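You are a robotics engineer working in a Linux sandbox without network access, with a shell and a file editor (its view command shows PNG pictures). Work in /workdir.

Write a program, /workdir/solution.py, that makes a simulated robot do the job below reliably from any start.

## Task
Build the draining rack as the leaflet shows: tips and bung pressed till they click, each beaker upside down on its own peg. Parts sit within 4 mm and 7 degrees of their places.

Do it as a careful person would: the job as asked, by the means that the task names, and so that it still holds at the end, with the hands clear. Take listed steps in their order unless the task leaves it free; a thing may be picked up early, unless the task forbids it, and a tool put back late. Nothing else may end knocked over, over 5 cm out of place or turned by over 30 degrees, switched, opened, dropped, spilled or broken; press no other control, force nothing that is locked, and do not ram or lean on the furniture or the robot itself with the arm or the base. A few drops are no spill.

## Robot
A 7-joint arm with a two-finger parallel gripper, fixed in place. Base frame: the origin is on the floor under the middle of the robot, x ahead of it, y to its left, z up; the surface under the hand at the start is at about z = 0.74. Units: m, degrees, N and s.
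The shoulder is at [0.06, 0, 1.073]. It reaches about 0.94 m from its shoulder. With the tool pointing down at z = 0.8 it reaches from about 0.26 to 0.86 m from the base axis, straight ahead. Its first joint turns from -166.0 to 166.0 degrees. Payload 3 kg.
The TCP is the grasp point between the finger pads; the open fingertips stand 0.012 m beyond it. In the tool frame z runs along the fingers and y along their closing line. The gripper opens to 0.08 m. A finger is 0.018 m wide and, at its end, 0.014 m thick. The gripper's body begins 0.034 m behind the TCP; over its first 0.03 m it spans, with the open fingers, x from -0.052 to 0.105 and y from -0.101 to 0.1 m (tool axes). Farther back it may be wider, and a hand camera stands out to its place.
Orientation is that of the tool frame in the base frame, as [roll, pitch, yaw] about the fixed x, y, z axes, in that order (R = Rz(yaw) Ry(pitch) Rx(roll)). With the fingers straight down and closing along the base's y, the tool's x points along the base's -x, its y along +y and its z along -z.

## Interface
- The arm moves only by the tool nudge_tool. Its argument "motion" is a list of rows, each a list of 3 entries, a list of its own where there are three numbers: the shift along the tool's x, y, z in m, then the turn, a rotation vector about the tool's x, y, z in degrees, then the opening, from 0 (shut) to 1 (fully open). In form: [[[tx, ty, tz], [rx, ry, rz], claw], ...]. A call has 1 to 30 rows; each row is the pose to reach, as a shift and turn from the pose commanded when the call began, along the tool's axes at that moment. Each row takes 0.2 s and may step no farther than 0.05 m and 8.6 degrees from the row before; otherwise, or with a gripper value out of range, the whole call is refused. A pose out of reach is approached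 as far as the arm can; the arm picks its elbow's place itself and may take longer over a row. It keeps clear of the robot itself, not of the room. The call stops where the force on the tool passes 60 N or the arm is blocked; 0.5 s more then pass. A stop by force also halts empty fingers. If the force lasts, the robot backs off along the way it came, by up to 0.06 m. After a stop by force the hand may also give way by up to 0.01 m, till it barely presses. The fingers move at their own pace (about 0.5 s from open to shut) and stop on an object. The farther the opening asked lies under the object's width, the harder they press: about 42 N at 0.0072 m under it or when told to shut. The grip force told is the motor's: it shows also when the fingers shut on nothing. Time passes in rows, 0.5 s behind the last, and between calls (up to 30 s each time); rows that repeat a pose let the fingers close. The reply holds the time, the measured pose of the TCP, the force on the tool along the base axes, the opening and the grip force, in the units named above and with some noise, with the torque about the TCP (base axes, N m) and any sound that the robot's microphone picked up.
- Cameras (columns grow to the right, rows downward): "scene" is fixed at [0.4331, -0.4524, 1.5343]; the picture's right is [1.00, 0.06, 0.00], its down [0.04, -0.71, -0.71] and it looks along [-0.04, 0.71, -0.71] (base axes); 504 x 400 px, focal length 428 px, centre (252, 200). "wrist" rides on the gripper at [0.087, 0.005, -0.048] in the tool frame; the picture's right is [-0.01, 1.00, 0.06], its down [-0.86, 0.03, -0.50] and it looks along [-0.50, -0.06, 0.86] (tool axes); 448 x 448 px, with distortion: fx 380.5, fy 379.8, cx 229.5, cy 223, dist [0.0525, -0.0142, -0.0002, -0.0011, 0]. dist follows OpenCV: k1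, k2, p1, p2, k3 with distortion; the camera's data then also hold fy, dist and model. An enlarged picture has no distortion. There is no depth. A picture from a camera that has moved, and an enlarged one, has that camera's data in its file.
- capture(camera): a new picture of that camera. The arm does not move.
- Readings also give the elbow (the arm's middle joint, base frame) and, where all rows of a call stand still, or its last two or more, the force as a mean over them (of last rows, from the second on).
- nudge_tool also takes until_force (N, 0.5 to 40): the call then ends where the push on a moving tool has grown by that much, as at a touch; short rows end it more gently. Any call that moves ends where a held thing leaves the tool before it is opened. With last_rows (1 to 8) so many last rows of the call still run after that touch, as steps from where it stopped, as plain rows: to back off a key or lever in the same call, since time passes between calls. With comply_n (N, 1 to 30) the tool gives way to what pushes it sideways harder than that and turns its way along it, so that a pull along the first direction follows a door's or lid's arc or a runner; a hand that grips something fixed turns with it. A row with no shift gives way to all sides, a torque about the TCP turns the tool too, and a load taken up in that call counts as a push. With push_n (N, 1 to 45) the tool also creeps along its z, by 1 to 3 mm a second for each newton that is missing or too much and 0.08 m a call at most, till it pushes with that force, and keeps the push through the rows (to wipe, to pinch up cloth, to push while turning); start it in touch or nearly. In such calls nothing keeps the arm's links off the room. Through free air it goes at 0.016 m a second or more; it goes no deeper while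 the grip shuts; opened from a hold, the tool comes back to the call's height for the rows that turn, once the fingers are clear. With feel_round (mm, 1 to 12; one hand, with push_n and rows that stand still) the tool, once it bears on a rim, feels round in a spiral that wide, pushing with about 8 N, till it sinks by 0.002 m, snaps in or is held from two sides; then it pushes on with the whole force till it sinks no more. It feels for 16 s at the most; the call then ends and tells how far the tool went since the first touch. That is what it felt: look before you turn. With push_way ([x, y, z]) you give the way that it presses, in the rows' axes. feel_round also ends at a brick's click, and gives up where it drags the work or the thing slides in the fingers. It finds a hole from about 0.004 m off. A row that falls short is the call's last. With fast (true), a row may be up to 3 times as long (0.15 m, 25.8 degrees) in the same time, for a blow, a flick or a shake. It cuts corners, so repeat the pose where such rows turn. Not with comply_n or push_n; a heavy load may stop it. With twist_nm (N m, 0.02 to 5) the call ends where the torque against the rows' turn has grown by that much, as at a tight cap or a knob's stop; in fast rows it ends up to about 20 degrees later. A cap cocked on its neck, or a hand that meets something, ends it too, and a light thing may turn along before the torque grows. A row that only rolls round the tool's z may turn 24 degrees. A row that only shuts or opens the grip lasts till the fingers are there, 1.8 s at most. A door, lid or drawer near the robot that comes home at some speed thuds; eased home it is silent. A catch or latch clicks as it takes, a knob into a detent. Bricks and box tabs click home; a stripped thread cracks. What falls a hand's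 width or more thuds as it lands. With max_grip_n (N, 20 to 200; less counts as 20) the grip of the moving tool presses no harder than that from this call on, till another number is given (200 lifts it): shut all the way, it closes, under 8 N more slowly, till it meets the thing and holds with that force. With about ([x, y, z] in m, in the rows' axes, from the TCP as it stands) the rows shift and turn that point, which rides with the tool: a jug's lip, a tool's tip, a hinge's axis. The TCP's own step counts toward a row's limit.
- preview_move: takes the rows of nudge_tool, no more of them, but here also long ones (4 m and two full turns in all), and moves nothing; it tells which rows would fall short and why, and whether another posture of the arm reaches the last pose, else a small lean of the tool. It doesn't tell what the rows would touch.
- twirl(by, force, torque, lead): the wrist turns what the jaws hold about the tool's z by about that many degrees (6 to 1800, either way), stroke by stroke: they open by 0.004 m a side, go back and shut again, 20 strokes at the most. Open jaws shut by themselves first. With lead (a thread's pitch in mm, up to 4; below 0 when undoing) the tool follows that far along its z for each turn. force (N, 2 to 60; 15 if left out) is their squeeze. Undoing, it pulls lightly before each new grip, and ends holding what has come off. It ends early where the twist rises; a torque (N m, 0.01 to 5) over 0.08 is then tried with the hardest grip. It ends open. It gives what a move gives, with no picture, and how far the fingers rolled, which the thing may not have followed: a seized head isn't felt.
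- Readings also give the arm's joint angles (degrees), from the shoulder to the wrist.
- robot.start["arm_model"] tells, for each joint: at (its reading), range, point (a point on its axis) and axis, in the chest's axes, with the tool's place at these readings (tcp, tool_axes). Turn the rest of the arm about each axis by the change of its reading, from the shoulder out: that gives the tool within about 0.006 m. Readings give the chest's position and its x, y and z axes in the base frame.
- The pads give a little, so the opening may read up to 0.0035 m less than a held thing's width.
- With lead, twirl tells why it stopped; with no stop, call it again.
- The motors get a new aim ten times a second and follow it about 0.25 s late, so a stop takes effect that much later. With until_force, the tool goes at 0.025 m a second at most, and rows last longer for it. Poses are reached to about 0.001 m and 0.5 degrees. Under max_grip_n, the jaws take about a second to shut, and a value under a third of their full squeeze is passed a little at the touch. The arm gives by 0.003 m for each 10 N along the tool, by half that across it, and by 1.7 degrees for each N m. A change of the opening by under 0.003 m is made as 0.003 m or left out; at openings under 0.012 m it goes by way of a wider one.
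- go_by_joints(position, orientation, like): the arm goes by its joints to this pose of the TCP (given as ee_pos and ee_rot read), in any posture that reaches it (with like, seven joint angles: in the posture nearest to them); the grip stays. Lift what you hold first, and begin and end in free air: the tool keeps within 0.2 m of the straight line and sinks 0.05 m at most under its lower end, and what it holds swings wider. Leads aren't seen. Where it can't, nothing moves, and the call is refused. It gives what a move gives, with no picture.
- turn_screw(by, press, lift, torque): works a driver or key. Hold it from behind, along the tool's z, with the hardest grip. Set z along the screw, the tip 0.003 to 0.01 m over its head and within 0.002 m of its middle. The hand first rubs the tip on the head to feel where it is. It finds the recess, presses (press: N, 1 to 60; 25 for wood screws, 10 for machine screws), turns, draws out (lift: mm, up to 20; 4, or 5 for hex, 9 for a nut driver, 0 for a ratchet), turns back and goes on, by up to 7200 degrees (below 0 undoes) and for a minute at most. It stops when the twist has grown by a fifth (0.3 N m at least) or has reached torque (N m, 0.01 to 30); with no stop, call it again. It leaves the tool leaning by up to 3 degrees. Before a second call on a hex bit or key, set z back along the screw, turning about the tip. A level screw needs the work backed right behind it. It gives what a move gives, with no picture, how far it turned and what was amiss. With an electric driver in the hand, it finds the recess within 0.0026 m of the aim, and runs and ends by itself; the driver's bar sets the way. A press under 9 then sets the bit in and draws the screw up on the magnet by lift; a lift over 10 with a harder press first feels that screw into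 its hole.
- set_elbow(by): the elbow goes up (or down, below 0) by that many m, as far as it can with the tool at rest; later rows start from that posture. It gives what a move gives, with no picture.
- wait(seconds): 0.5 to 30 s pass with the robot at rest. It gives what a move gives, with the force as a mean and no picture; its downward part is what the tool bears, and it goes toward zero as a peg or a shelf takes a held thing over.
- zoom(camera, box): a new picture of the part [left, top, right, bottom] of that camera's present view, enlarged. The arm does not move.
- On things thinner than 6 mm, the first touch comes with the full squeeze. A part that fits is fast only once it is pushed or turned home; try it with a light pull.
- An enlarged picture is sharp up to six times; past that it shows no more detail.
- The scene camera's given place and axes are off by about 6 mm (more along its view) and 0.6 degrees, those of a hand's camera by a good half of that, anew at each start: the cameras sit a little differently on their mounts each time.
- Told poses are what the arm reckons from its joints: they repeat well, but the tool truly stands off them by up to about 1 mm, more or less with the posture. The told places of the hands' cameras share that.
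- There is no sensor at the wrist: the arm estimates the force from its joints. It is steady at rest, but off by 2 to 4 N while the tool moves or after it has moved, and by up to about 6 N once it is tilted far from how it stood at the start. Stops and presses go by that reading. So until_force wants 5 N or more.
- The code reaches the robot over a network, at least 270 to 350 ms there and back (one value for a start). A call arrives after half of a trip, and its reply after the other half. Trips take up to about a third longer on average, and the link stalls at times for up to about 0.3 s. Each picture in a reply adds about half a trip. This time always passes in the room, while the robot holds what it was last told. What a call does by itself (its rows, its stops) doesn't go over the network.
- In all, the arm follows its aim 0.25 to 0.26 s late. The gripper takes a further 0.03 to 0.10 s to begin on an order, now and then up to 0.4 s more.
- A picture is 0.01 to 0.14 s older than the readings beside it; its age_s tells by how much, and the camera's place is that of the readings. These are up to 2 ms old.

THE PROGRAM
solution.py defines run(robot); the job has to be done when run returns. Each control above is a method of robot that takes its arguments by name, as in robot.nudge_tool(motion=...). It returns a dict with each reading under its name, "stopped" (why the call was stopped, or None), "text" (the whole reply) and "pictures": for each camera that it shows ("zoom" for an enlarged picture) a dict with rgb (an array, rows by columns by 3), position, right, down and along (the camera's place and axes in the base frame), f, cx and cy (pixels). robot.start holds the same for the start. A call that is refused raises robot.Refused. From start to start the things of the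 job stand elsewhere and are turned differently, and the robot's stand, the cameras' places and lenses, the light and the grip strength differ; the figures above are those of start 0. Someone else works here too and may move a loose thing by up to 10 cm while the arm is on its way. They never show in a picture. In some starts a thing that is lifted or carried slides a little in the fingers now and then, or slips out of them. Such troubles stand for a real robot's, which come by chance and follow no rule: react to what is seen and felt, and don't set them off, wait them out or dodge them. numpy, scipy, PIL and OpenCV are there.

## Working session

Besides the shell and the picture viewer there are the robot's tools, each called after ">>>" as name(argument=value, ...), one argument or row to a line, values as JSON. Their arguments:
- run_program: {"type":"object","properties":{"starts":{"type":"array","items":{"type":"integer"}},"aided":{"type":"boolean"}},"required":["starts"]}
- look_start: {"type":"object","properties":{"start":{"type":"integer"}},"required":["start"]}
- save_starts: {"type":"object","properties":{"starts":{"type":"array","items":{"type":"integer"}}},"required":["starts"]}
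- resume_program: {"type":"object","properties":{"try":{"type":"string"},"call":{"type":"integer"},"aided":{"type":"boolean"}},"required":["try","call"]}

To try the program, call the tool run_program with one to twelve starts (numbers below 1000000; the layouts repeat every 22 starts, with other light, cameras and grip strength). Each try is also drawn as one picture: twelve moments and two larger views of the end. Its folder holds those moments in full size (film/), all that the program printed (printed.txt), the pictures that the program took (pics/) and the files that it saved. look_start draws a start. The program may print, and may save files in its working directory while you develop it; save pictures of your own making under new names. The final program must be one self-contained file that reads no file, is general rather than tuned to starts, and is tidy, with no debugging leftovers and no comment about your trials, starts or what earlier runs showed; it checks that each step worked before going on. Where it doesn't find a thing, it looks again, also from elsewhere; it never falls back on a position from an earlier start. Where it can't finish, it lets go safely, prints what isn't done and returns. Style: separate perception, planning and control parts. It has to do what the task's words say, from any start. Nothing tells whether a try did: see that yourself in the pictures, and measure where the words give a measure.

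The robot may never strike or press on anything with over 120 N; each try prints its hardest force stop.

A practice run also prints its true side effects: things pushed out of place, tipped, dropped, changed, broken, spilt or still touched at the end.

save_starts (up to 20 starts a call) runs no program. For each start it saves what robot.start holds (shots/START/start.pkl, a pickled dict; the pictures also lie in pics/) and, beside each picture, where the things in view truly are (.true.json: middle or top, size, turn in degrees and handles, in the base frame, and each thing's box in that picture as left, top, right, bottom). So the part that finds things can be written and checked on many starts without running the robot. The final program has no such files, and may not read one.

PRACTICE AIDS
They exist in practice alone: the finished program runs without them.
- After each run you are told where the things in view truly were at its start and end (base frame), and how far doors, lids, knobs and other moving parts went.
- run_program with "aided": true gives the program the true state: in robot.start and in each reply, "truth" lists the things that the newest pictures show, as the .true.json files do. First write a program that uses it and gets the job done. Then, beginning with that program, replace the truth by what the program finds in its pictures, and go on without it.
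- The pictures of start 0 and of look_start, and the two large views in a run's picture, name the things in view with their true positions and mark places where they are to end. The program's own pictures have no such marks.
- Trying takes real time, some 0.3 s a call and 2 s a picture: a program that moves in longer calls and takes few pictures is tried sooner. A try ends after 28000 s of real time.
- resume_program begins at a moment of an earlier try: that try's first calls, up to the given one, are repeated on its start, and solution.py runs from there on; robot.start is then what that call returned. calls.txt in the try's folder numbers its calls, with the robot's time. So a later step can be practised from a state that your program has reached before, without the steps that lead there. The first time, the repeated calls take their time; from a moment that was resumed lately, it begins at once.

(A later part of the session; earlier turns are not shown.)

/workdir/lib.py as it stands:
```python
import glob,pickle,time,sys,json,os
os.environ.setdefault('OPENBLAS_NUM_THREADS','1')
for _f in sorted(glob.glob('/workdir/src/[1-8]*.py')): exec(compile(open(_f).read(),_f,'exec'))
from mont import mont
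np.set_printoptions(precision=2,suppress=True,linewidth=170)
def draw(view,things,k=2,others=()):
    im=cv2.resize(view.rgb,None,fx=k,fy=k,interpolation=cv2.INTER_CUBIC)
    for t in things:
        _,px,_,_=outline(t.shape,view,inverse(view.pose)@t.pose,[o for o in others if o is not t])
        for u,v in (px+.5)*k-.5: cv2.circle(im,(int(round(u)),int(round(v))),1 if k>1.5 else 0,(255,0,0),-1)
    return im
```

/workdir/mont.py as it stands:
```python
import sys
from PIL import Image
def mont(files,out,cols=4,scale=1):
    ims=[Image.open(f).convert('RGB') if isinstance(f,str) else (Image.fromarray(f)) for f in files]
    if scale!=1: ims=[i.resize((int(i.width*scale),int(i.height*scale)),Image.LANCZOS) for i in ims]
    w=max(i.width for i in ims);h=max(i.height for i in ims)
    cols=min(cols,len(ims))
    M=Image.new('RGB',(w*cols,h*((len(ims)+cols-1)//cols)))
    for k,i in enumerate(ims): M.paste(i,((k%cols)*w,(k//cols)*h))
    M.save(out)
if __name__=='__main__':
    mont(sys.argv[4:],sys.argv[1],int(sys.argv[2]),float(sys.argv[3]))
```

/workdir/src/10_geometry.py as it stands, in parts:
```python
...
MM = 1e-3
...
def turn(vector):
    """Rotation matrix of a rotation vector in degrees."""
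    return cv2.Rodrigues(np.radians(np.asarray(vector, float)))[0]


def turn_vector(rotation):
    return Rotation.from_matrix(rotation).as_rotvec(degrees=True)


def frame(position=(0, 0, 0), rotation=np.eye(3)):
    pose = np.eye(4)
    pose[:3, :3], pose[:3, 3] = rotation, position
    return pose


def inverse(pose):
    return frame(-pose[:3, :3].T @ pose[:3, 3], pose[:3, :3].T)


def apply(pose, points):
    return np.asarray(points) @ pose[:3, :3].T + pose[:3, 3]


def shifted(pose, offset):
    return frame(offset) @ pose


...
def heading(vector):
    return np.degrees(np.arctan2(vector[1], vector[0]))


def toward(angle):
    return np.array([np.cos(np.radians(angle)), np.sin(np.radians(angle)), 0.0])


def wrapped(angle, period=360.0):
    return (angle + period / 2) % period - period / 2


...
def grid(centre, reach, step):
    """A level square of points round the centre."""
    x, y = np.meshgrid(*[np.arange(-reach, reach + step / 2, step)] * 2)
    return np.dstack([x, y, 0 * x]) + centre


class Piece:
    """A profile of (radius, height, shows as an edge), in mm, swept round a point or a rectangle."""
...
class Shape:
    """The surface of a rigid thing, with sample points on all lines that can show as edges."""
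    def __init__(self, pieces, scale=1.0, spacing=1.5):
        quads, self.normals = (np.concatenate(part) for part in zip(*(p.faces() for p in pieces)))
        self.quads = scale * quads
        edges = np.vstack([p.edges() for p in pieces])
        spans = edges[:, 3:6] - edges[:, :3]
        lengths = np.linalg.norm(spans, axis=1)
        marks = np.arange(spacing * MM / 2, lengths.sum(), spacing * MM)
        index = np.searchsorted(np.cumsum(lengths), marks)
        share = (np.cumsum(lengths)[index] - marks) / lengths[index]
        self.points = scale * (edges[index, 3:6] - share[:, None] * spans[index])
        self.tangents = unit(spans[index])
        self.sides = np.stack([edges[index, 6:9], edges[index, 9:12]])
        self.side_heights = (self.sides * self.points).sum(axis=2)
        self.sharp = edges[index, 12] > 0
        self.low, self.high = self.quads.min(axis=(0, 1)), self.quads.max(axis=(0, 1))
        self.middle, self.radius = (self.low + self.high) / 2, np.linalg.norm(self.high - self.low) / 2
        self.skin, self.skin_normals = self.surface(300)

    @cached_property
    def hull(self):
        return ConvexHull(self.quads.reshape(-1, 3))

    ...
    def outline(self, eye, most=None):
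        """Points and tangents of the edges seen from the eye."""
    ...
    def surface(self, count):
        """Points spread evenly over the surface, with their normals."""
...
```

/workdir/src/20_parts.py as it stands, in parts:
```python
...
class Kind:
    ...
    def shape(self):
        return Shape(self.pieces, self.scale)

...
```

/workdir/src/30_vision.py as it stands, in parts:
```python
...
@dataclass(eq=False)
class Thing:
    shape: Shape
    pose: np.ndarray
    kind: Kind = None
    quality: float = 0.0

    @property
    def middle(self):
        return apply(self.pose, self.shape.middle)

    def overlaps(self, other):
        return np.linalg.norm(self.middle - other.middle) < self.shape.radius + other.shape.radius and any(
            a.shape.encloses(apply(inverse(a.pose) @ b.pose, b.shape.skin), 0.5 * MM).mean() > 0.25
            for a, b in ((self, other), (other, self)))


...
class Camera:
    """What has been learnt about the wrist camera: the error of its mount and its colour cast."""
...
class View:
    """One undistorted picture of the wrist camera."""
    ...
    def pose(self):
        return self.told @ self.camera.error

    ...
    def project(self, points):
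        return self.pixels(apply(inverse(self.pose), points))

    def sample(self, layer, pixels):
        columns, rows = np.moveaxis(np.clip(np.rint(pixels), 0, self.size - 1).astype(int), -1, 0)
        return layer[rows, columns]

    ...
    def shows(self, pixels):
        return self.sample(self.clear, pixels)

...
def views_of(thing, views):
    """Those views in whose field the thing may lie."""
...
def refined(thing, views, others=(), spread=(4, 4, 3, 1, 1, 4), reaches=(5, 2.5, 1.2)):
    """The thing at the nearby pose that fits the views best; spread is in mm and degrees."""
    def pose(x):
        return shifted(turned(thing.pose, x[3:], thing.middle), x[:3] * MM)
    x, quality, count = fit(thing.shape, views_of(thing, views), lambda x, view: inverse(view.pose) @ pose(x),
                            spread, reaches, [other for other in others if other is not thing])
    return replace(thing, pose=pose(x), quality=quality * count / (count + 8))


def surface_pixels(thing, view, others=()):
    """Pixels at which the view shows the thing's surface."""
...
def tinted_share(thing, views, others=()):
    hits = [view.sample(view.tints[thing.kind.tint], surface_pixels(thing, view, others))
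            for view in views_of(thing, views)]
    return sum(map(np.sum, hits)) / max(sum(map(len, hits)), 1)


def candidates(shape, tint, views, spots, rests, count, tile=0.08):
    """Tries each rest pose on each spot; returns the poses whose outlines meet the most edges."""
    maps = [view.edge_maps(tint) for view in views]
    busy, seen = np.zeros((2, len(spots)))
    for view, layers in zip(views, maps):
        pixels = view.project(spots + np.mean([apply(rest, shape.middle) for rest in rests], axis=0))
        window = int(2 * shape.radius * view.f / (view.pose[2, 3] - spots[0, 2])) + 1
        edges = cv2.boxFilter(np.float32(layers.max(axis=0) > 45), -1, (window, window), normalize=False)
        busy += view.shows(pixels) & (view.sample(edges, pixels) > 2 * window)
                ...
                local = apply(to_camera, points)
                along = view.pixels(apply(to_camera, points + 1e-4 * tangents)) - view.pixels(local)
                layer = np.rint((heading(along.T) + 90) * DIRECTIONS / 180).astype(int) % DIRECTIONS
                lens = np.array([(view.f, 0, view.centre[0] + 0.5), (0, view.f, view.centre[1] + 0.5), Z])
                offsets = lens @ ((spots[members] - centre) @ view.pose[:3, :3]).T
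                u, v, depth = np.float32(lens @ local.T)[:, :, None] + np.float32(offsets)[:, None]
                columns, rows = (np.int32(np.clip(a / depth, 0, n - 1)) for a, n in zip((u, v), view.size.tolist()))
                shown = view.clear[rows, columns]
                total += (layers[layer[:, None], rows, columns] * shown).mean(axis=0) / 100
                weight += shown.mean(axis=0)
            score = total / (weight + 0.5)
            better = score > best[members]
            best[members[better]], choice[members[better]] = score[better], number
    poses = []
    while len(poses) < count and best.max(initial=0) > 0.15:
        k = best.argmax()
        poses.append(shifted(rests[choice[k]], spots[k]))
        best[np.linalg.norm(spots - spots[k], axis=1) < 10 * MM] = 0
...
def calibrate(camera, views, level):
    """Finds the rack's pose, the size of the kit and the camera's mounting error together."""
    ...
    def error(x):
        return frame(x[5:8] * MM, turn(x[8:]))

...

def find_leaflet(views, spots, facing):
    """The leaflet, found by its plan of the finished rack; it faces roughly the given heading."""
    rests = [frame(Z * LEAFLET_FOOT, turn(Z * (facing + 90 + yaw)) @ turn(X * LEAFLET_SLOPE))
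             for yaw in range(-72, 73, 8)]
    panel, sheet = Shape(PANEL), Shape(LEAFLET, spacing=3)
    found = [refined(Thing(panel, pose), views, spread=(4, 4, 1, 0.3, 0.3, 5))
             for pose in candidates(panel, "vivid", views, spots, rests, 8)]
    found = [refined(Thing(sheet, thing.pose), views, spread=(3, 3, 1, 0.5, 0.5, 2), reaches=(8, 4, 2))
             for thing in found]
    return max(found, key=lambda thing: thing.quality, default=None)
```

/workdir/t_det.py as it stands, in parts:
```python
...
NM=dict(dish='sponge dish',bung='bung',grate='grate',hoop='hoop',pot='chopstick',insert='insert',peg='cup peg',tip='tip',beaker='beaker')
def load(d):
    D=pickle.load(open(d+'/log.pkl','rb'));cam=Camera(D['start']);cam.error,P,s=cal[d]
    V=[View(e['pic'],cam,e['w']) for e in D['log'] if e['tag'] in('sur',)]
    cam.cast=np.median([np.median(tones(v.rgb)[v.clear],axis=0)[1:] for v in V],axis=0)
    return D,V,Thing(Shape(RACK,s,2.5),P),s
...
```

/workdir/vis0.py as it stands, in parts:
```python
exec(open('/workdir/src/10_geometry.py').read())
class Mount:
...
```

View /workdir/pics/a.png

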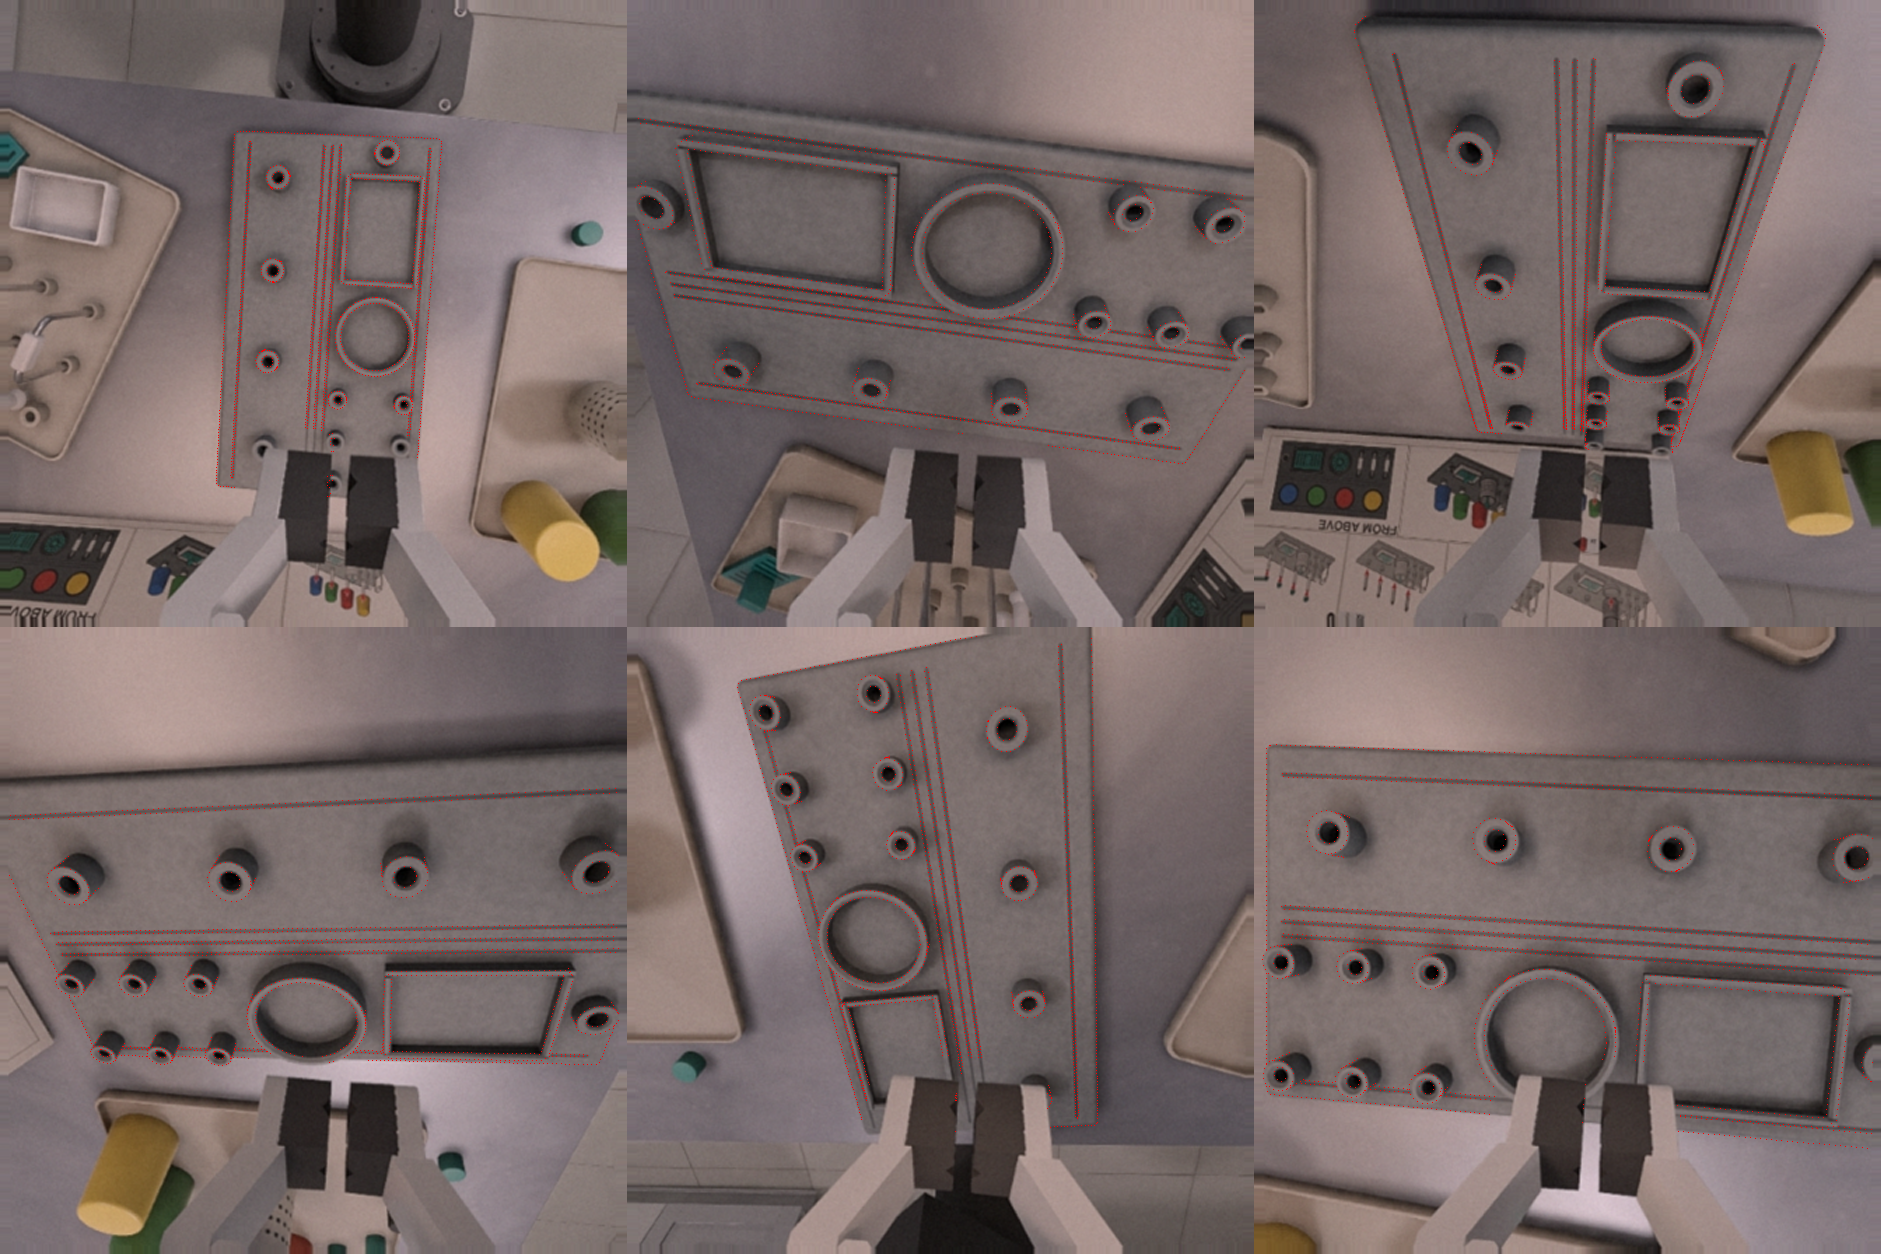

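```bash
cd /workdir && cat > t_cal.py <<'E'
from lib import *
old=pickle.load(open('cals.pkl','rb'));out={}
for d in sorted(glob.glob('runs/00[67]*')):
    D=pickle.load(open(d+'/log.pkl','rb'));cam=Camera(D['start']);G=lambda *t:[View(e['pic'],cam,e['w']) for e in D['log'] if e['tag'] in t]
    t=[t for t in D['start']['truth'] if t['name']=='rack base'][0]
    V=G('cal','find','sur');rack,s=calibrate(cam,V,.74);R=[]
    for v in V:
        x,q,n=fit(rack.shape,[v],lambda x,v:inverse(v.pose)@shifted(rack.pose,x*MM),[3,3,3],(3,1.2))
        if n>900: R.append(x)
    print(d[5:],cam.error[:3,3]*1000,turn_vector(cam.error[:3,:3]),(rack.pose[:3,3]-np.r_[t['centre'][:2],t['foot_top_z'][0]])*1000,'yaw %.2f (%.2f) s%.4f q%.2f'%(wrapped(heading(rack.pose[:3,0])-t['yaw']),wrapped(heading(old[d][1][:3,0])-t['yaw']),s,rack.quality),np.std(R,0),np.abs(R).max(0))
    if '13' in d: print(np.array(R).T)
    out[d]=(cam.error,rack.pose,s)
pickle.dump(out,open('cals2.pkl','wb'))
E
python3 t_cal.py
```

```text
006_start0 [-2.41 -0.08  8.2 ] [ 0.31  0.02 -0.24] [-0.14  0.68 -0.85] yaw -0.18 (-0.26) s0.9967 q0.66 [0.25 0.22 0.38] [0.5  0.4  0.83]
006_start13 [-2.24  0.52 -1.56] [-0.14 -0.74 -0.62] [-0.43  0.64 -0.29] yaw -0.23 (-1.31) s1.0321 q0.63 [0.49 0.3  0.75] [1.37 0.55 1.74]
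[[-0.18 -0.15 -0.2   0.25  0.39  0.23 -0.17 -0.3   0.24 -0.37 -1.37 -1.13 -0.55  0.06]
 [ 0.15  0.41  0.55  0.07 -0.28  0.09  0.2  -0.39  0.4   0.07 -0.22 -0.42 -0.06  0.33]
 [-0.7   0.73  0.27 -0.1  -0.09  0.04  0.16 -0.01 -0.84  0.92  1.74  1.48  1.23 -0.13]]
007_start1 [-4.46  1.22 -1.7 ] [ 0.02 -0.05  0.68] [-0.39  0.03 -1.32] yaw 0.26 (0.71) s0.9613 q0.60 [0.28 0.36 0.48] [0.55 0.76 1.3 ]
007_start10 [0.27 0.95 3.92] [-0.24  0.16 -0.13] [ 0.11  0.4  -0.06] yaw 0.08 (0.16) s1.0328 q0.76 [0.15 0.15 0.26] [0.33 0.38 0.58]
007_start11 [-0.23  1.18 -2.56] [ 0.05  0.02 -0.18] [ 0.06 -0.53 -0.12] yaw -0.08 (0.03) s0.9380 q0.71 [0.12 0.17 0.29] [0.2  0.34 0.51]
007_start12 [-3.64 -1.44 -4.95] [-0.   -0.37 -0.05] [0.59 1.12 0.29] yaw 0.41 (0.45) s0.9783 q0.59 [0.17 0.27 0.74] [0.58 0.69 2.35]
007_start14 [-1.3   1.38  0.4 ] [0.05 0.12 0.26] [ 0.09  0.06 -0.09] yaw 0.36 (0.39) s1.0324 q0.71 [0.14 0.14 0.35] [0.36 0.27 0.72]
007_start2 [-0.39  0.48  0.57] [ 0.    0.   -0.21] [-0.08  0.44 -0.08] yaw 0.10 (0.18) s0.9978 q0.73 [0.19 0.13 0.45] [0.47 0.28 0.83]
007_start3 [0.05 2.84 8.59] [-0.22  0.4   0.6 ] [-0.48 -0.59 -0.29] yaw 0.01 (0.51) s0.9369 q0.69 [0.13 0.38 0.52] [0.26 0.78 1.33]
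007_start5 [-1.5   1.3   3.34] [ 0.24  0.14 -0.15] [ 1.06  0.34 -0.01] yaw 0.14 (0.25) s0.9992 q0.62 [0.25 0.19 0.57] [0.77 0.34 1.68]
007_start6 [-1.74  1.16 -2.42] [0.4  0.17 0.53] [0.07 0.01 0.71] yaw 0.06 (0.32) s0.9595 q0.68 [0.16 0.13 0.34] [0.38 0.27 0.87]
007_start7 [ 0.95 -0.47 -1.21] [ 0.06 -0.06 -0.24] [0.14 0.54 0.08] yaw 0.09 (0.12) s0.9551 q0.74 [0.14 0.2  0.51] [0.43 0.42 1.12]
007_start8 [-3.36 -1.04  0.99] [-0.19 -0.16 -0.34] [0.88 0.72 0.4 ] yaw 0.03 (-0.17) s0.9439 q0.68 [0.38 0.21 0.86] [1.31 0.54 2.54]
007_start9 [-2.14 -2.26 -4.79] [0.04 0.12 0.03] [0.57 1.06 0.01] yaw -0.52 (-0.90) s1.0334 q0.64 [0.22 0.39 0.63] [0.45 1.3  1.21]
```

```bash
cd /workdir && python3 - <<'E'
s=open('src/30_vision.py').read()
s=s.replace('''    quality: float = 0.0

    @property
    def middle''','''    quality: float = 0.0
    sightings: float = 0.0
    hue: float = 0.0

    @property
    def middle''')
s=s.replace('''class Thing:
''','''class Thing:
    """Quality is the share of its outline that met edges; sightings count how often all of it was in view."""
''')
s=s.replace("quality=quality * count / (count + 8))","quality=quality, sightings=count / thing.shape.usual_outline)")
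s=s.replace('''* shown).mean(axis=0) / 100
                weight += shown.mean(axis=0)''','''* shown).sum(axis=0) / 100 / (len(points) + 1)
                weight += shown.sum(axis=0) / (len(points) + 1)''')
s=s.replace('''def candidates(''','''def mean_hue(views, pixels_in):
    colours = np.concatenate([view.sample(view.colours(), pixels_in(view)) for view in views])
    return heading(np.median(colours[:, 1:], axis=0))


def candidates(''')
a=s.index("def find_leaflet");s=s[:a].rstrip()+"\n"
open('src/30_vision.py','w').write(s)
s=open('src/10_geometry.py').read()
s=s.replace('''        self.skin, self.skin_normals = self.surface(300)
''','''        self.skin, self.skin_normals = self.surface(300)
        self.usual_outline = len(self.outline(np.array([0.1, 0.1, 0.3]))[0])
''')
open('src/10_geometry.py','w').write(s)
E
cat > src/40_scene.py <<'E'
# ======================================================================================
# Perception: what is where
# ======================================================================================

LEAST_QUALITY = 0.3


def rest_poses(kind):
    """The ways in which a part stands upright; a hoop leans in its holders."""
    yaws = [0] if kind.round else range(0, 180, 9)
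    leans = (-6, 0, 6) if kind.name == "hoop" else (0,)
    return [frame(Z * 2 * MM, turn(Z * yaw) @ turn(X * lean)) for yaw in yaws for lean in leans]


class Scene:
    """The rack, the leaflet, the rims of the trays and all parts, loose or fitted."""

    def __init__(self, rack, scale, shoulder):
        self.rack, self.level, self.shoulder = rack, rack.pose[2, 3], shoulder
        self.kinds = {kind.name: replace(kind, scale=scale) for kind in PARTS}
        self.leaflet, self.hues = None, []
        self.loose, self.fitted = [], {}
        self.rims = np.empty((0, 3))

    def things(self, without=()):
        return [thing for thing in (self.rack, self.leaflet, *self.loose, *self.fitted.values())
                if thing and thing not in without]

    def spots(self, centre, reach):
        spots = grid((*centre[:2], self.level), reach, 4 * MM).reshape(-1, 3)
        distances = np.linalg.norm((spots - self.shoulder)[:, :2], axis=1)
        return spots[(distances > 0.25) & (distances < 1.0) & (np.linalg.norm((spots - centre)[:, :2], axis=1) < reach)]

    def missing(self, kind):
        return len(kind.seats) - sum(thing.kind is kind for thing in self.things())

    def find_leaflet(self, views):
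        """Finds the leaflet by its plan of the finished rack, and reads the beakers' colours off it."""
        facing = heading(self.shoulder - self.rack.middle)
        rests = [frame(Z * LEAFLET_FOOT, turn(Z * (facing + 90 + yaw)) @ turn(X * LEAFLET_SLOPE))
                 for yaw in range(-72, 73, 8)]
        panel, sheet = Shape(PANEL), Shape(LEAFLET, spacing=3)
        found = [refined(Thing(panel, pose), views, spread=(4, 4, 1, 0.3, 0.3, 5))
                 for pose in candidates(panel, "vivid", views, self.spots(self.rack.middle, 0.6), rests, 8)]
        found = [refined(Thing(sheet, thing.pose), views, spread=(3, 3, 1, 0.5, 0.5, 2), reaches=(8, 4, 2))
                 for thing in found if thing.quality > 0.45]
        if found:
            self.leaflet = max(found, key=lambda thing: thing.quality)
            discs = [Thing(Shape([Piece([(5, 0, 0), (4, 0.1, 0), (0, 0.1, 0)], at=(*at, 0))]), self.leaflet.pose)
                     for at in PANEL_DISCS]
            self.hues = [mean_hue(disc, views) for disc in discs]

    def find_parts(self, kinds, views, spots, rests=rest_poses):
        """Adds the parts of these kinds that are still missing and show on one of the spots."""
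        known, found = self.things(), []
        for kind in kinds:
            lean = 4 if kind.name == "hoop" else 1
            for pose in candidates(kind.shape, kind.tint, views, spots, rests(kind), 2 * len(kind.seats) + 6):
                part = refined(Thing(kind.shape, pose, kind), views, known, (4, 4, 2, lean, lean, 5))
                tinted = min(tinted_share(part, views, known) / 0.7, 1)
                found.append((part.quality * tinted * min(part.sightings / 2, 1), part))
        for score, part in sorted(found, key=lambda entry: -entry[0]):
            if score > LEAST_QUALITY and self.missing(part.kind) and not any(map(part.overlaps, self.things())):
                part.hue = mean_hue(part, views, self.things())
                self.loose.append(part)
        self.found = found  # DEV

    def find_rims(self, views):
        """Finds long straight edges near the table top: the rims of the trays and the table's own edges."""
        plane = grid(self.rack.pose[:3, 3] + Z * 7 * MM, 0.62, 2 * MM)
        votes, seen = np.zeros((2, *plane.shape[:2]), np.float32)
        for view in views:
            bare = np.uint8(view.clear)
            for thing in self.things():
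                corners = apply(thing.pose, thing.shape.hull.points[thing.shape.hull.vertices])
                cv2.fillConvexPoly(bare, cv2.convexHull(np.int32(view.project(corners).clip(-9999, 9999))), 0)
            bare = cv2.erode(bare, np.ones((7, 7)))
            edges = np.uint8(np.linalg.norm(np.float32(np.dstack(view.slopes)), axis=2) > 3.5 * 64)
            pixels = view.project(plane)
            votes += view.sample(cv2.morphologyEx(edges, cv2.MORPH_CLOSE, np.ones((3, 3))) & bare, pixels)
            seen += view.sample(bare, pixels)
        votes, seen = np.float32(votes > 0.6 * seen), np.float32(seen > 0)
        rims = np.zeros(votes.shape, np.uint8)
        for angle in range(0, 180, 2):
            end = np.rint(32 * toward(angle)[:2]).astype(int)
            line = cv2.line(np.zeros((65, 65), np.uint8), 32 - end, 32 + end, 1)
            for_it, in_all = (cv2.filter2D(layer, -1, line / line.sum()) for layer in (votes, seen))
            rims |= cv2.dilate(np.uint8((for_it > 0.93 * in_all) & (in_all > 0.55)), line)
        self.rims = plane[rims > 0]
E
python3 - <<'E'
s=open('/workdir/src/30_vision.py').read()
s=s.replace('''def mean_hue(views, pixels_in):
    colours = np.concatenate([view.sample(view.colours(), pixels_in(view)) for view in views])
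    return heading(np.median(colours[:, 1:], axis=0))''','''def mean_hue(thing, views, others=()):
    colours = [view.sample(view.colours(), surface_pixels(thing, view, others)) for view in views_of(thing, views)]
    return heading(np.median(np.concatenate(colours)[:, 1:], axis=0))''')
open('/workdir/src/30_vision.py','w').write(s)
E
cat > t_scene.py <<'E'
from t_det import *
for d in sys.argv[1:]:
    D,V,rack,s=load(d);t=time.time();S=Scene(rack,s,np.array([.06,0,1.07]))
    S.find_leaflet(V);S.find_parts(S.kinds.values(),V,S.spots(rack.middle,.62));t1=time.time();S.find_rims(V)
    print(d[5:],'%.0f+%.0fs'%(t1-t,time.time()-t1),'leaf %.2f'%S.leaflet.quality,np.round(S.hues),np.round([p.hue for p in S.loose if p.kind.name=='beaker']))
    o=[]
    for k in S.kinds.values():
        tr=[np.array(x['centre']) for x in D['start']['truth'] if NM[k.name] in x['name']];P=[p for p in S.loose if p.kind is k]
        e=max([min([np.linalg.norm(p.middle-c)*1000 for p in P],default=999) for c in tr],default=-1)
        o.append('%s%s %.2f>%.2f(%.0f)'%(k.name,'!!!' if S.missing(k) else '',min([sc for sc,p in S.found if p in P],default=0),max([sc for sc,p in S.found if p.kind is k and not any(map(p.overlaps,S.things()))],default=0),e))
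    print('   ',*o)
    pl=grid(rack.pose[:3,3]+Z*.007,.55,.0012);im=np.zeros(pl.shape,np.uint8);best=np.full(pl.shape[:2],1e9)
    for v in V:
        uv=v.project(pl);dd=np.linalg.norm((pl-v.pose[:3,3])[...,:2],axis=2)+1e10*~v.shows(uv);k=dd<best
        im[k]=cv2.remap(draw(v,S.things(),1),uv.astype('f'),None,cv2.INTER_NEAREST)[k];best[k]=dd[k]
    for p in S.rims:
        u,w=((p-pl[0,0])[:2]/.0012).round().astype(int);cv2.circle(im,(int(u),int(w)),0,(0,255,0))
    mont([im[::-1]],'/tmp/m_%s.png'%d.split('start')[1])
    del S.found;pickle.dump(dict(things=[(p.kind.name,p.pose,p.hue) for p in S.loose],leaflet=S.leaflet.pose,rims=S.rims,hues=S.hues),open(d+'/scene.pkl','wb'))
E
python3 t_scene.py runs/006* runs/007_start1* > /tmp/o1 & python3 t_scene.py runs/007_start[2-9] >/tmp/o2; wait; cat /tmp/o1 /tmp/o2; python3 mont.py pics/a.png 3 0.68 /tmp/m_{0,13,5,12,2,8}.png
```

```text
006_start0 22+3s leaf 0.85 [-124.   77.   26.  140.] [-117.   80.  144.   43.]
    dish 0.58>0.31(2) bung 0.64>0.19(-1) grate 0.73>0.00(1) hoop 0.48>0.28(1) pot 0.56>0.21(2) insert 0.65>0.00(2) peg 0.48>0.36(1) tip 0.76>0.00(-1) beaker 0.55>0.00(2)
006_start13 24+3s leaf 0.90 [  78.   34.  140. -119.] [  80.   43. -117.  143.]
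    dish 0.66>0.29(1) bung 0.81>0.17(-1) grate 0.78>0.00(1) hoop 0.54>0.32(1) pot 0.47>0.21(2) insert 0.69>0.00(1) peg 0.50>0.21(1) tip 0.78>0.00(-1) beaker 0.64>0.00(1)
007_start1 24+3s leaf 0.93 [  45.   83. -115.  148.] [-121.  138.   40.   79.]
    dish 0.62>0.37(1) bung 0.82>0.00(-1) grate 0.72>0.00(2) hoop 0.49>0.29(2) pot 0.49>0.18(3) insert 0.71>0.00(1) peg 0.48>0.32(2) tip 0.77>0.00(-1) beaker 0.57>0.00(2)
007_start10 20+3s leaf 0.92 [  26. -124.   78.  138.] [ 144.   80.   40. -117.]
    dish 0.72>0.00(1) bung 0.84>0.20(-1) grate 0.75>0.00(0) hoop 0.53>0.33(2) pot 0.58>0.16(1) insert 0.73>0.00(1) peg 0.55>0.27(1) tip 0.77>0.00(-1) beaker 0.64>0.11(2)
007_start11 21+3s leaf 0.92 [  82.  155. -111.   45.] [-117.   80.  150.   42.]
    dish 0.61>0.00(1) bung 0.79>0.00(-1) grate 0.72>0.00(1) hoop 0.53>0.22(2) pot 0.50>0.20(1) insert 0.68>0.00(1) peg 0.49>0.30(1) tip 0.73>0.00(-1) beaker 0.65>0.06(1)
007_start12 21+3s leaf 0.89 [-111.   84.   51.  158.] [  39. -121.  144.   79.]
    dish 0.59>0.27(0) bung 0.78>0.00(-1) grate 0.70>0.00(2) hoop 0.46>0.19(1) pot 0.50>0.16(2) insert 0.62>0.00(1) peg 0.57>0.22(2) tip 0.69>0.00(-1) beaker 0.61>0.13(2)
007_start14 21+3s leaf 0.92 [ 149.   50. -113.   84.] [-117.  139.   81.   47.]
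    dish 0.67>0.00(1) bung 0.82>0.20(-1) grate 0.75>0.00(1) hoop 0.54>0.23(1) pot 0.44>0.18(4) insert 0.75>0.00(1) peg 0.51>0.29(2) tip 0.77>0.00(-1) beaker 0.72>0.10(2)
007_start2 21+3s leaf 0.95 [  82.  151. -116.   43.] [  28.  134.   76. -126.]
    dish 0.71>0.05(1) bung 0.85>0.00(-1) grate 0.80>0.00(1) hoop 0.54>0.23(1) pot 0.65>0.10(1) insert 0.74>0.00(1) peg 0.50>0.22(1) tip 0.84>0.00(-1) beaker 0.62>0.00(1)
007_start3 22+3s leaf 0.92 [  25.   77. -126.  140.] [-117.   49.   84.  157.]
    dish 0.66>0.45(1) bung 0.80>0.10(-1) grate 0.77>0.00(1) hoop 0.46>0.16(1) pot 0.48>0.20(2) insert 0.73>0.00(1) peg 0.52>0.22(1) tip 0.79>0.00(-1) beaker 0.66>0.12(2)
007_start5 22+3s leaf 0.85 [  46. -117.   84.  149.] [  82. -119.   46.  143.]
    dish 0.60>0.27(1) bung 0.69>0.01(-1) grate 0.74>0.00(1) hoop 0.43>0.28(1) pot 0.46>0.14(3) insert 0.67>0.00(1) peg 0.45>0.24(1) tip 0.63>0.00(-1) beaker 0.66>0.10(1)
007_start6 19+3s leaf 0.90 [ 150.   42. -116.   81.] [-114.   84.  155.   52.]
    dish 0.65>0.24(1) bung 0.84>0.09(-1) grate 0.74>0.00(1) hoop 0.41>0.20(2) pot 0.47>0.09(1) insert 0.67>0.00(1) peg 0.46>0.20(1) tip 0.60>0.00(-1) beaker 0.63>0.00(2)
007_start7 22+3s leaf 0.94 [  82.   43.  150. -115.] [-112.  155.   85.   55.]
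    dish 0.77>0.30(1) bung 0.84>0.00(-1) grate 0.84>0.00(2) hoop 0.49>0.36(2) pot 0.65>0.08(1) insert 0.71>0.00(1) peg 0.52>0.22(1) tip 0.82>0.00(-1) beaker 0.75>0.05(2)
007_start8 20+3s leaf 0.92 [  43. -116.  147.   82.] [  77.   31. -124.  137.]
    dish 0.65>0.52(1) bung 0.80>0.00(-1) grate 0.78>0.00(1) hoop 0.52>0.50(1) pot 0.42>0.12(1) insert 0.47>0.00(8) peg 0.51>0.23(1) tip 0.68>0.00(-1) beaker 0.63>0.06(2)
007_start9 23+3s leaf 0.86 [-125.   76.  142.   21.] [  74.  139. -125.   26.]
    dish 0.61>0.28(1) bung 0.71>0.19(-1) grate 0.72>0.00(1) hoop 0.46>0.31(2) pot 0.42>0.29(4) insert 0.69>0.00(2) peg 0.47>0.18(2) tip 0.70>0.00(-1) beaker 0.67>0.00(3)
```

View /workdir/pics/a.png

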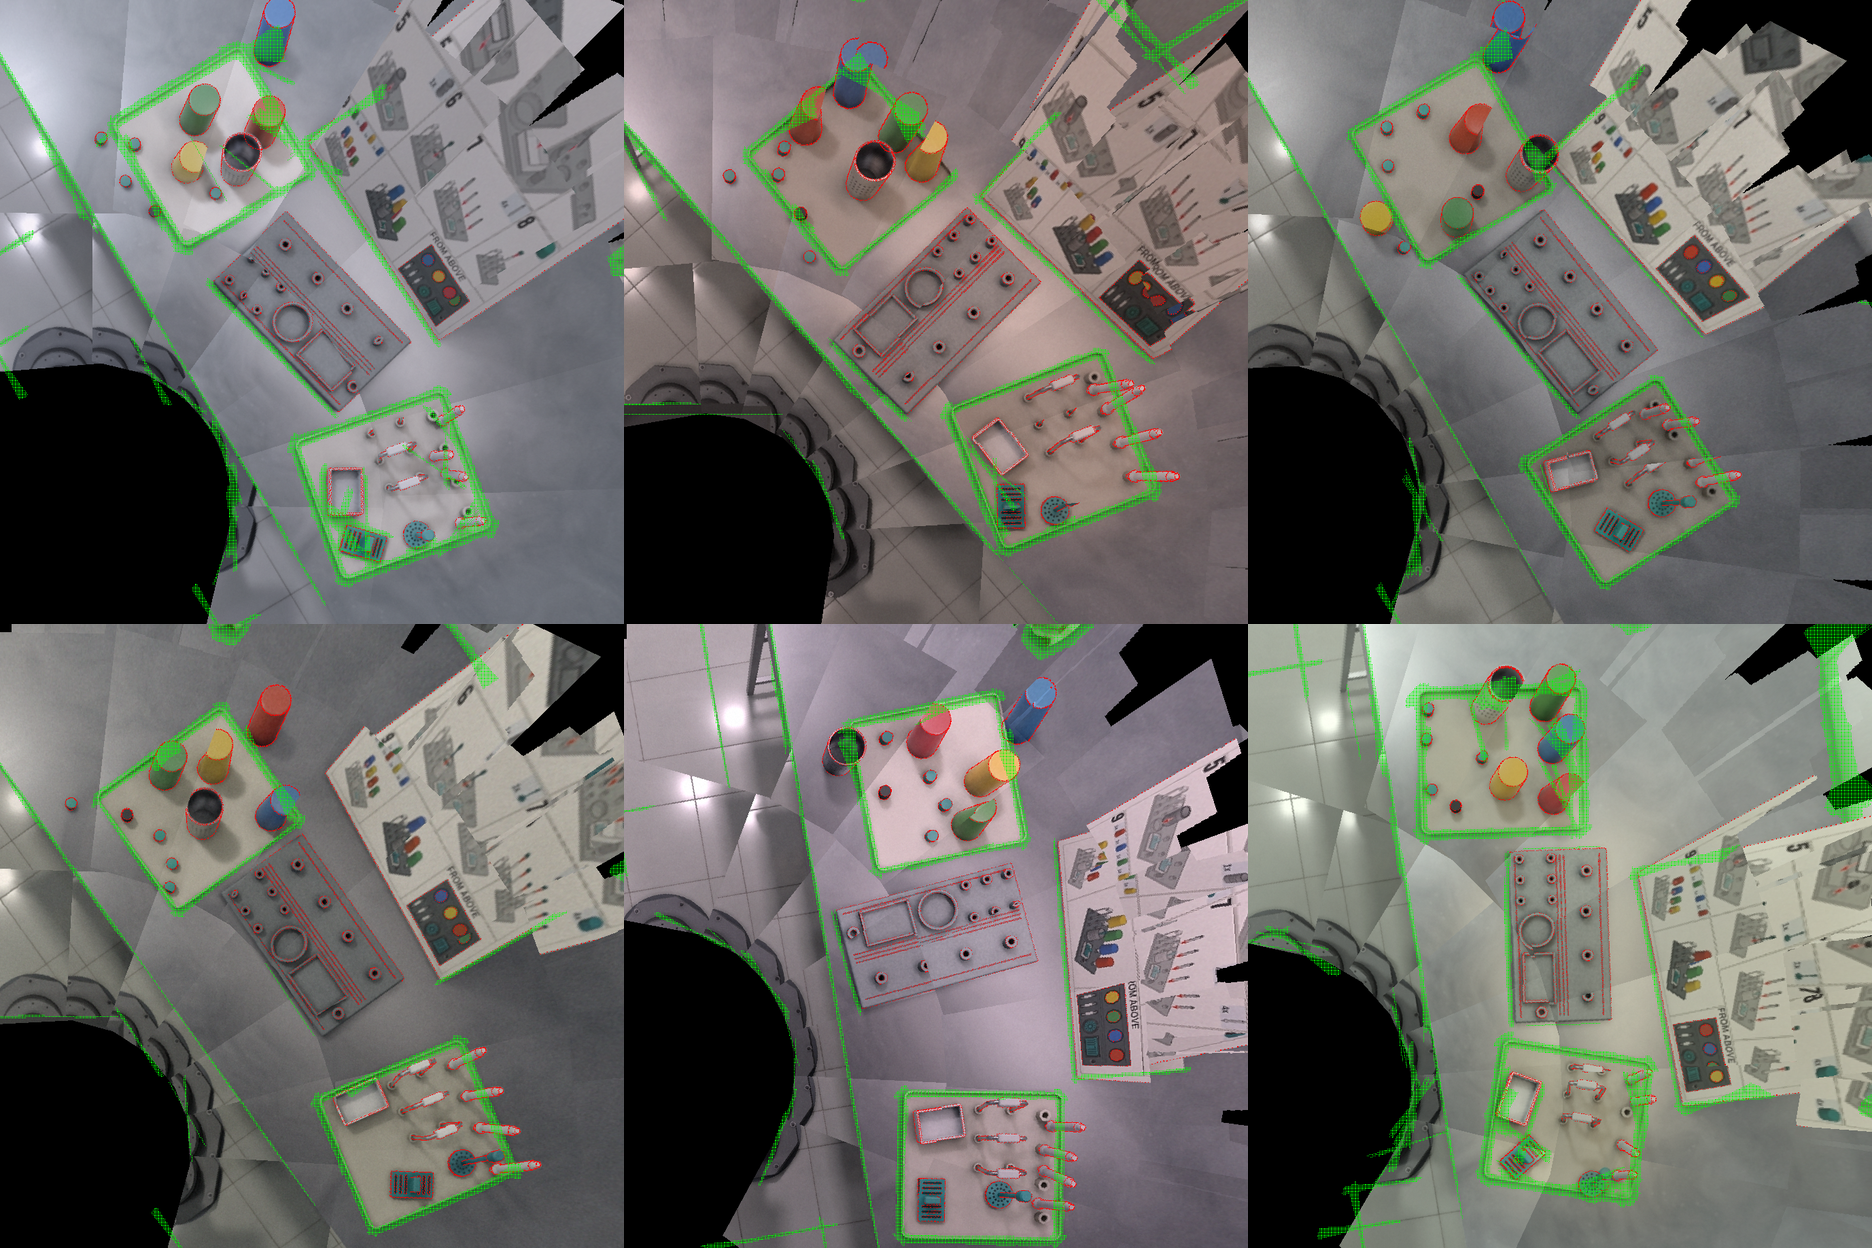

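```bash
cd /workdir && python3 - <<'E'
import json,glob,pickle,numpy as np
for s in range(20):
    T=json.load(open(glob.glob(f'/workdir/shots/{s}/pics/*scene*.true.json')[0]))['things']
    o=[(t['name'],t['tilt']) for t in T if t['tilt']>0 and 'hoop' not in t['name']]
    if o: print(s,o)
D=pickle.load(open('runs/007_start8/log.pkl','rb'))
print({k:np.round(v,3).tolist() if not isinstance(v,str) else v for k,v in D['start']['arm_model'].items()})
print([ (e['text'],e['t']) for e in D['log'] if e['tag']=='fly'][1])
print(np.diff([e['t'] for e in D['log'] if e['tag']=='fly']).round(1))
print([round(float(np.abs(d).max())) for d in np.diff([e['q'] for e in D['log'] if e['tag']=='fly'],axis=0)])
E
ls runs/007_start8/pics | head -8; cat runs/007_start8/pics/001*.json; head -5 runs/007_start8/calls.txt; df -h /workdir | tail -1; du -sh runs
```

```text
8 [('pot insert', 11)]
000_scene.json
000_scene.png
000_wrist.json
000_wrist.png
003_wrist.json
003_wrist.png
006_wrist.json
006_wrist.png
1 1.3 s nudge_tool
2 3.6 s go_by_joints
3 3.9 s capture
4 6.0 s go_by_joints
5 6.3 s capture
/dev/vda        252G  2.0G   80G   3% /
530M	runsTraceback (most recent call last):
  File "<stdin>", line 7, in <module>
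    return _wrapfunc(a, 'round', decimals=decimals, out=out)
    return _wrapit(obj, method, *args, **kwds)
    result = getattr(arr, method)(*args, **kwds)
numpy._core._exceptions._UFuncOutputCastingError: Cannot cast ufunc 'multiply' output from dtype('float64') to dtype('bool') with casting rule 'same_kind'
cat: 'runs/007_start8/pics/001*.json': No such file or directory
```

```bash
cd /workdir && python3 - <<'E'
import json,glob,pickle,numpy as np
D=pickle.load(open('runs/007_start8/log.pkl','rb'))
print(D['start']['arm_model'])
print([ (e['text'],e['t']) for e in D['log'] if e['tag']=='fly'][1])
print(np.diff([e['t'] for e in D['log'] if e['tag']=='fly']).round(1))
print([round(float(np.abs(d).max())) for d in np.diff([e['q'] for e in D['log'] if e['tag']=='fly'],axis=0)])
E
cat runs/007_start8/pics/003*.json
```

```text
{'at': [23.67, -27.62, 1.83, 151.95, 1.1, 55.61, 24.73], 'range': [[-164.0, 164.0], [-99.0, 99.0], [-164.0, 164.0], [6.0, 174.0], [-164.0, 164.0], [-33.0, 179.0], [-209.0, 119.0]], 'point': [[0.06, 0.0, 0.0], [0.06, 0.0, 0.0], [-0.0742, -0.0588, 0.28], [-0.0083, -0.0271, 0.3182], [0.3214, 0.1263, 0.1698], [0.3214, 0.1263, 0.1698], [0.4014, 0.1631, 0.0629]], 'axis': [[0.0, 0.0, 1.0], [-0.4014, 0.9159, 0.0], [-0.4247, -0.1861, 0.886], [-0.4271, 0.9041, -0.0148], [0.7502, 0.3452, -0.564], [-0.4173, 0.9088, 0.0011], [0.0005, 0.0014, -1.0]], 'slides': [False, False, False, False, False, False, False], 'tcp': [0.4014, 0.1633, -0.0371], 'tool_axes': [[-1.0, 0.0011, -0.0005], [0.0011, 1.0, 0.0014], [0.0005, 0.0014, -1.0]]}
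('time_s: 6.0\nee_pos: [0.4835, 0.2242, 1.1285]\nee_rot: [-179.6, -19.1, -155.1]\nforce: [-1.5, 0.6, 0.2]\nwrist_torque: [-0.01, -0.24, 0.02]\ngrip_width: 0.0039\nfinger_force: 0.1\njoint angles: [15.8, -1.7, 11.7, 109.4, 0.8, 91.4, 2.3]\nelbow: [0.1239, 0.0359, 1.391]\nchest position: [-0.0001, -0.0001, 1.0729]\nchest axes: [[1.0, 0.0002, 0.0], [-0.0002, 1.0, 0.0], [0.0, 0.0, 1.0]]', 6.0)
[2.4 2.7 2.7 4.2 4.2 4.4 3.9 4.9 4.5 2.2 2.1 2.1 2.1 2.1 2.3 2.4 2.8 2.
 2.1 2.8 2.  2.1 2.2 3.7]
[30, 30, 36, 90, 89, 95, 78, 117, 61, 18, 18, 18, 18, 18, 18, 24, 14, 14, 14, 14, 14, 14, 14, 49]
{"position": [0.4762, -0.0083, 1.2026], "right": [0.1571, 0.9868, -0.0411], "down": [0.9543, -0.141, 0.2632], "along": [0.2539, -0.0805, -0.9639], "f": 365.6, "cx": 218.6, "cy": 224.3, "fy": 365.6, "dist": [-0.0028, 0.0205, 0.0001, 0.0014, 0], "model": "radial", "age_s": 0.026}
```

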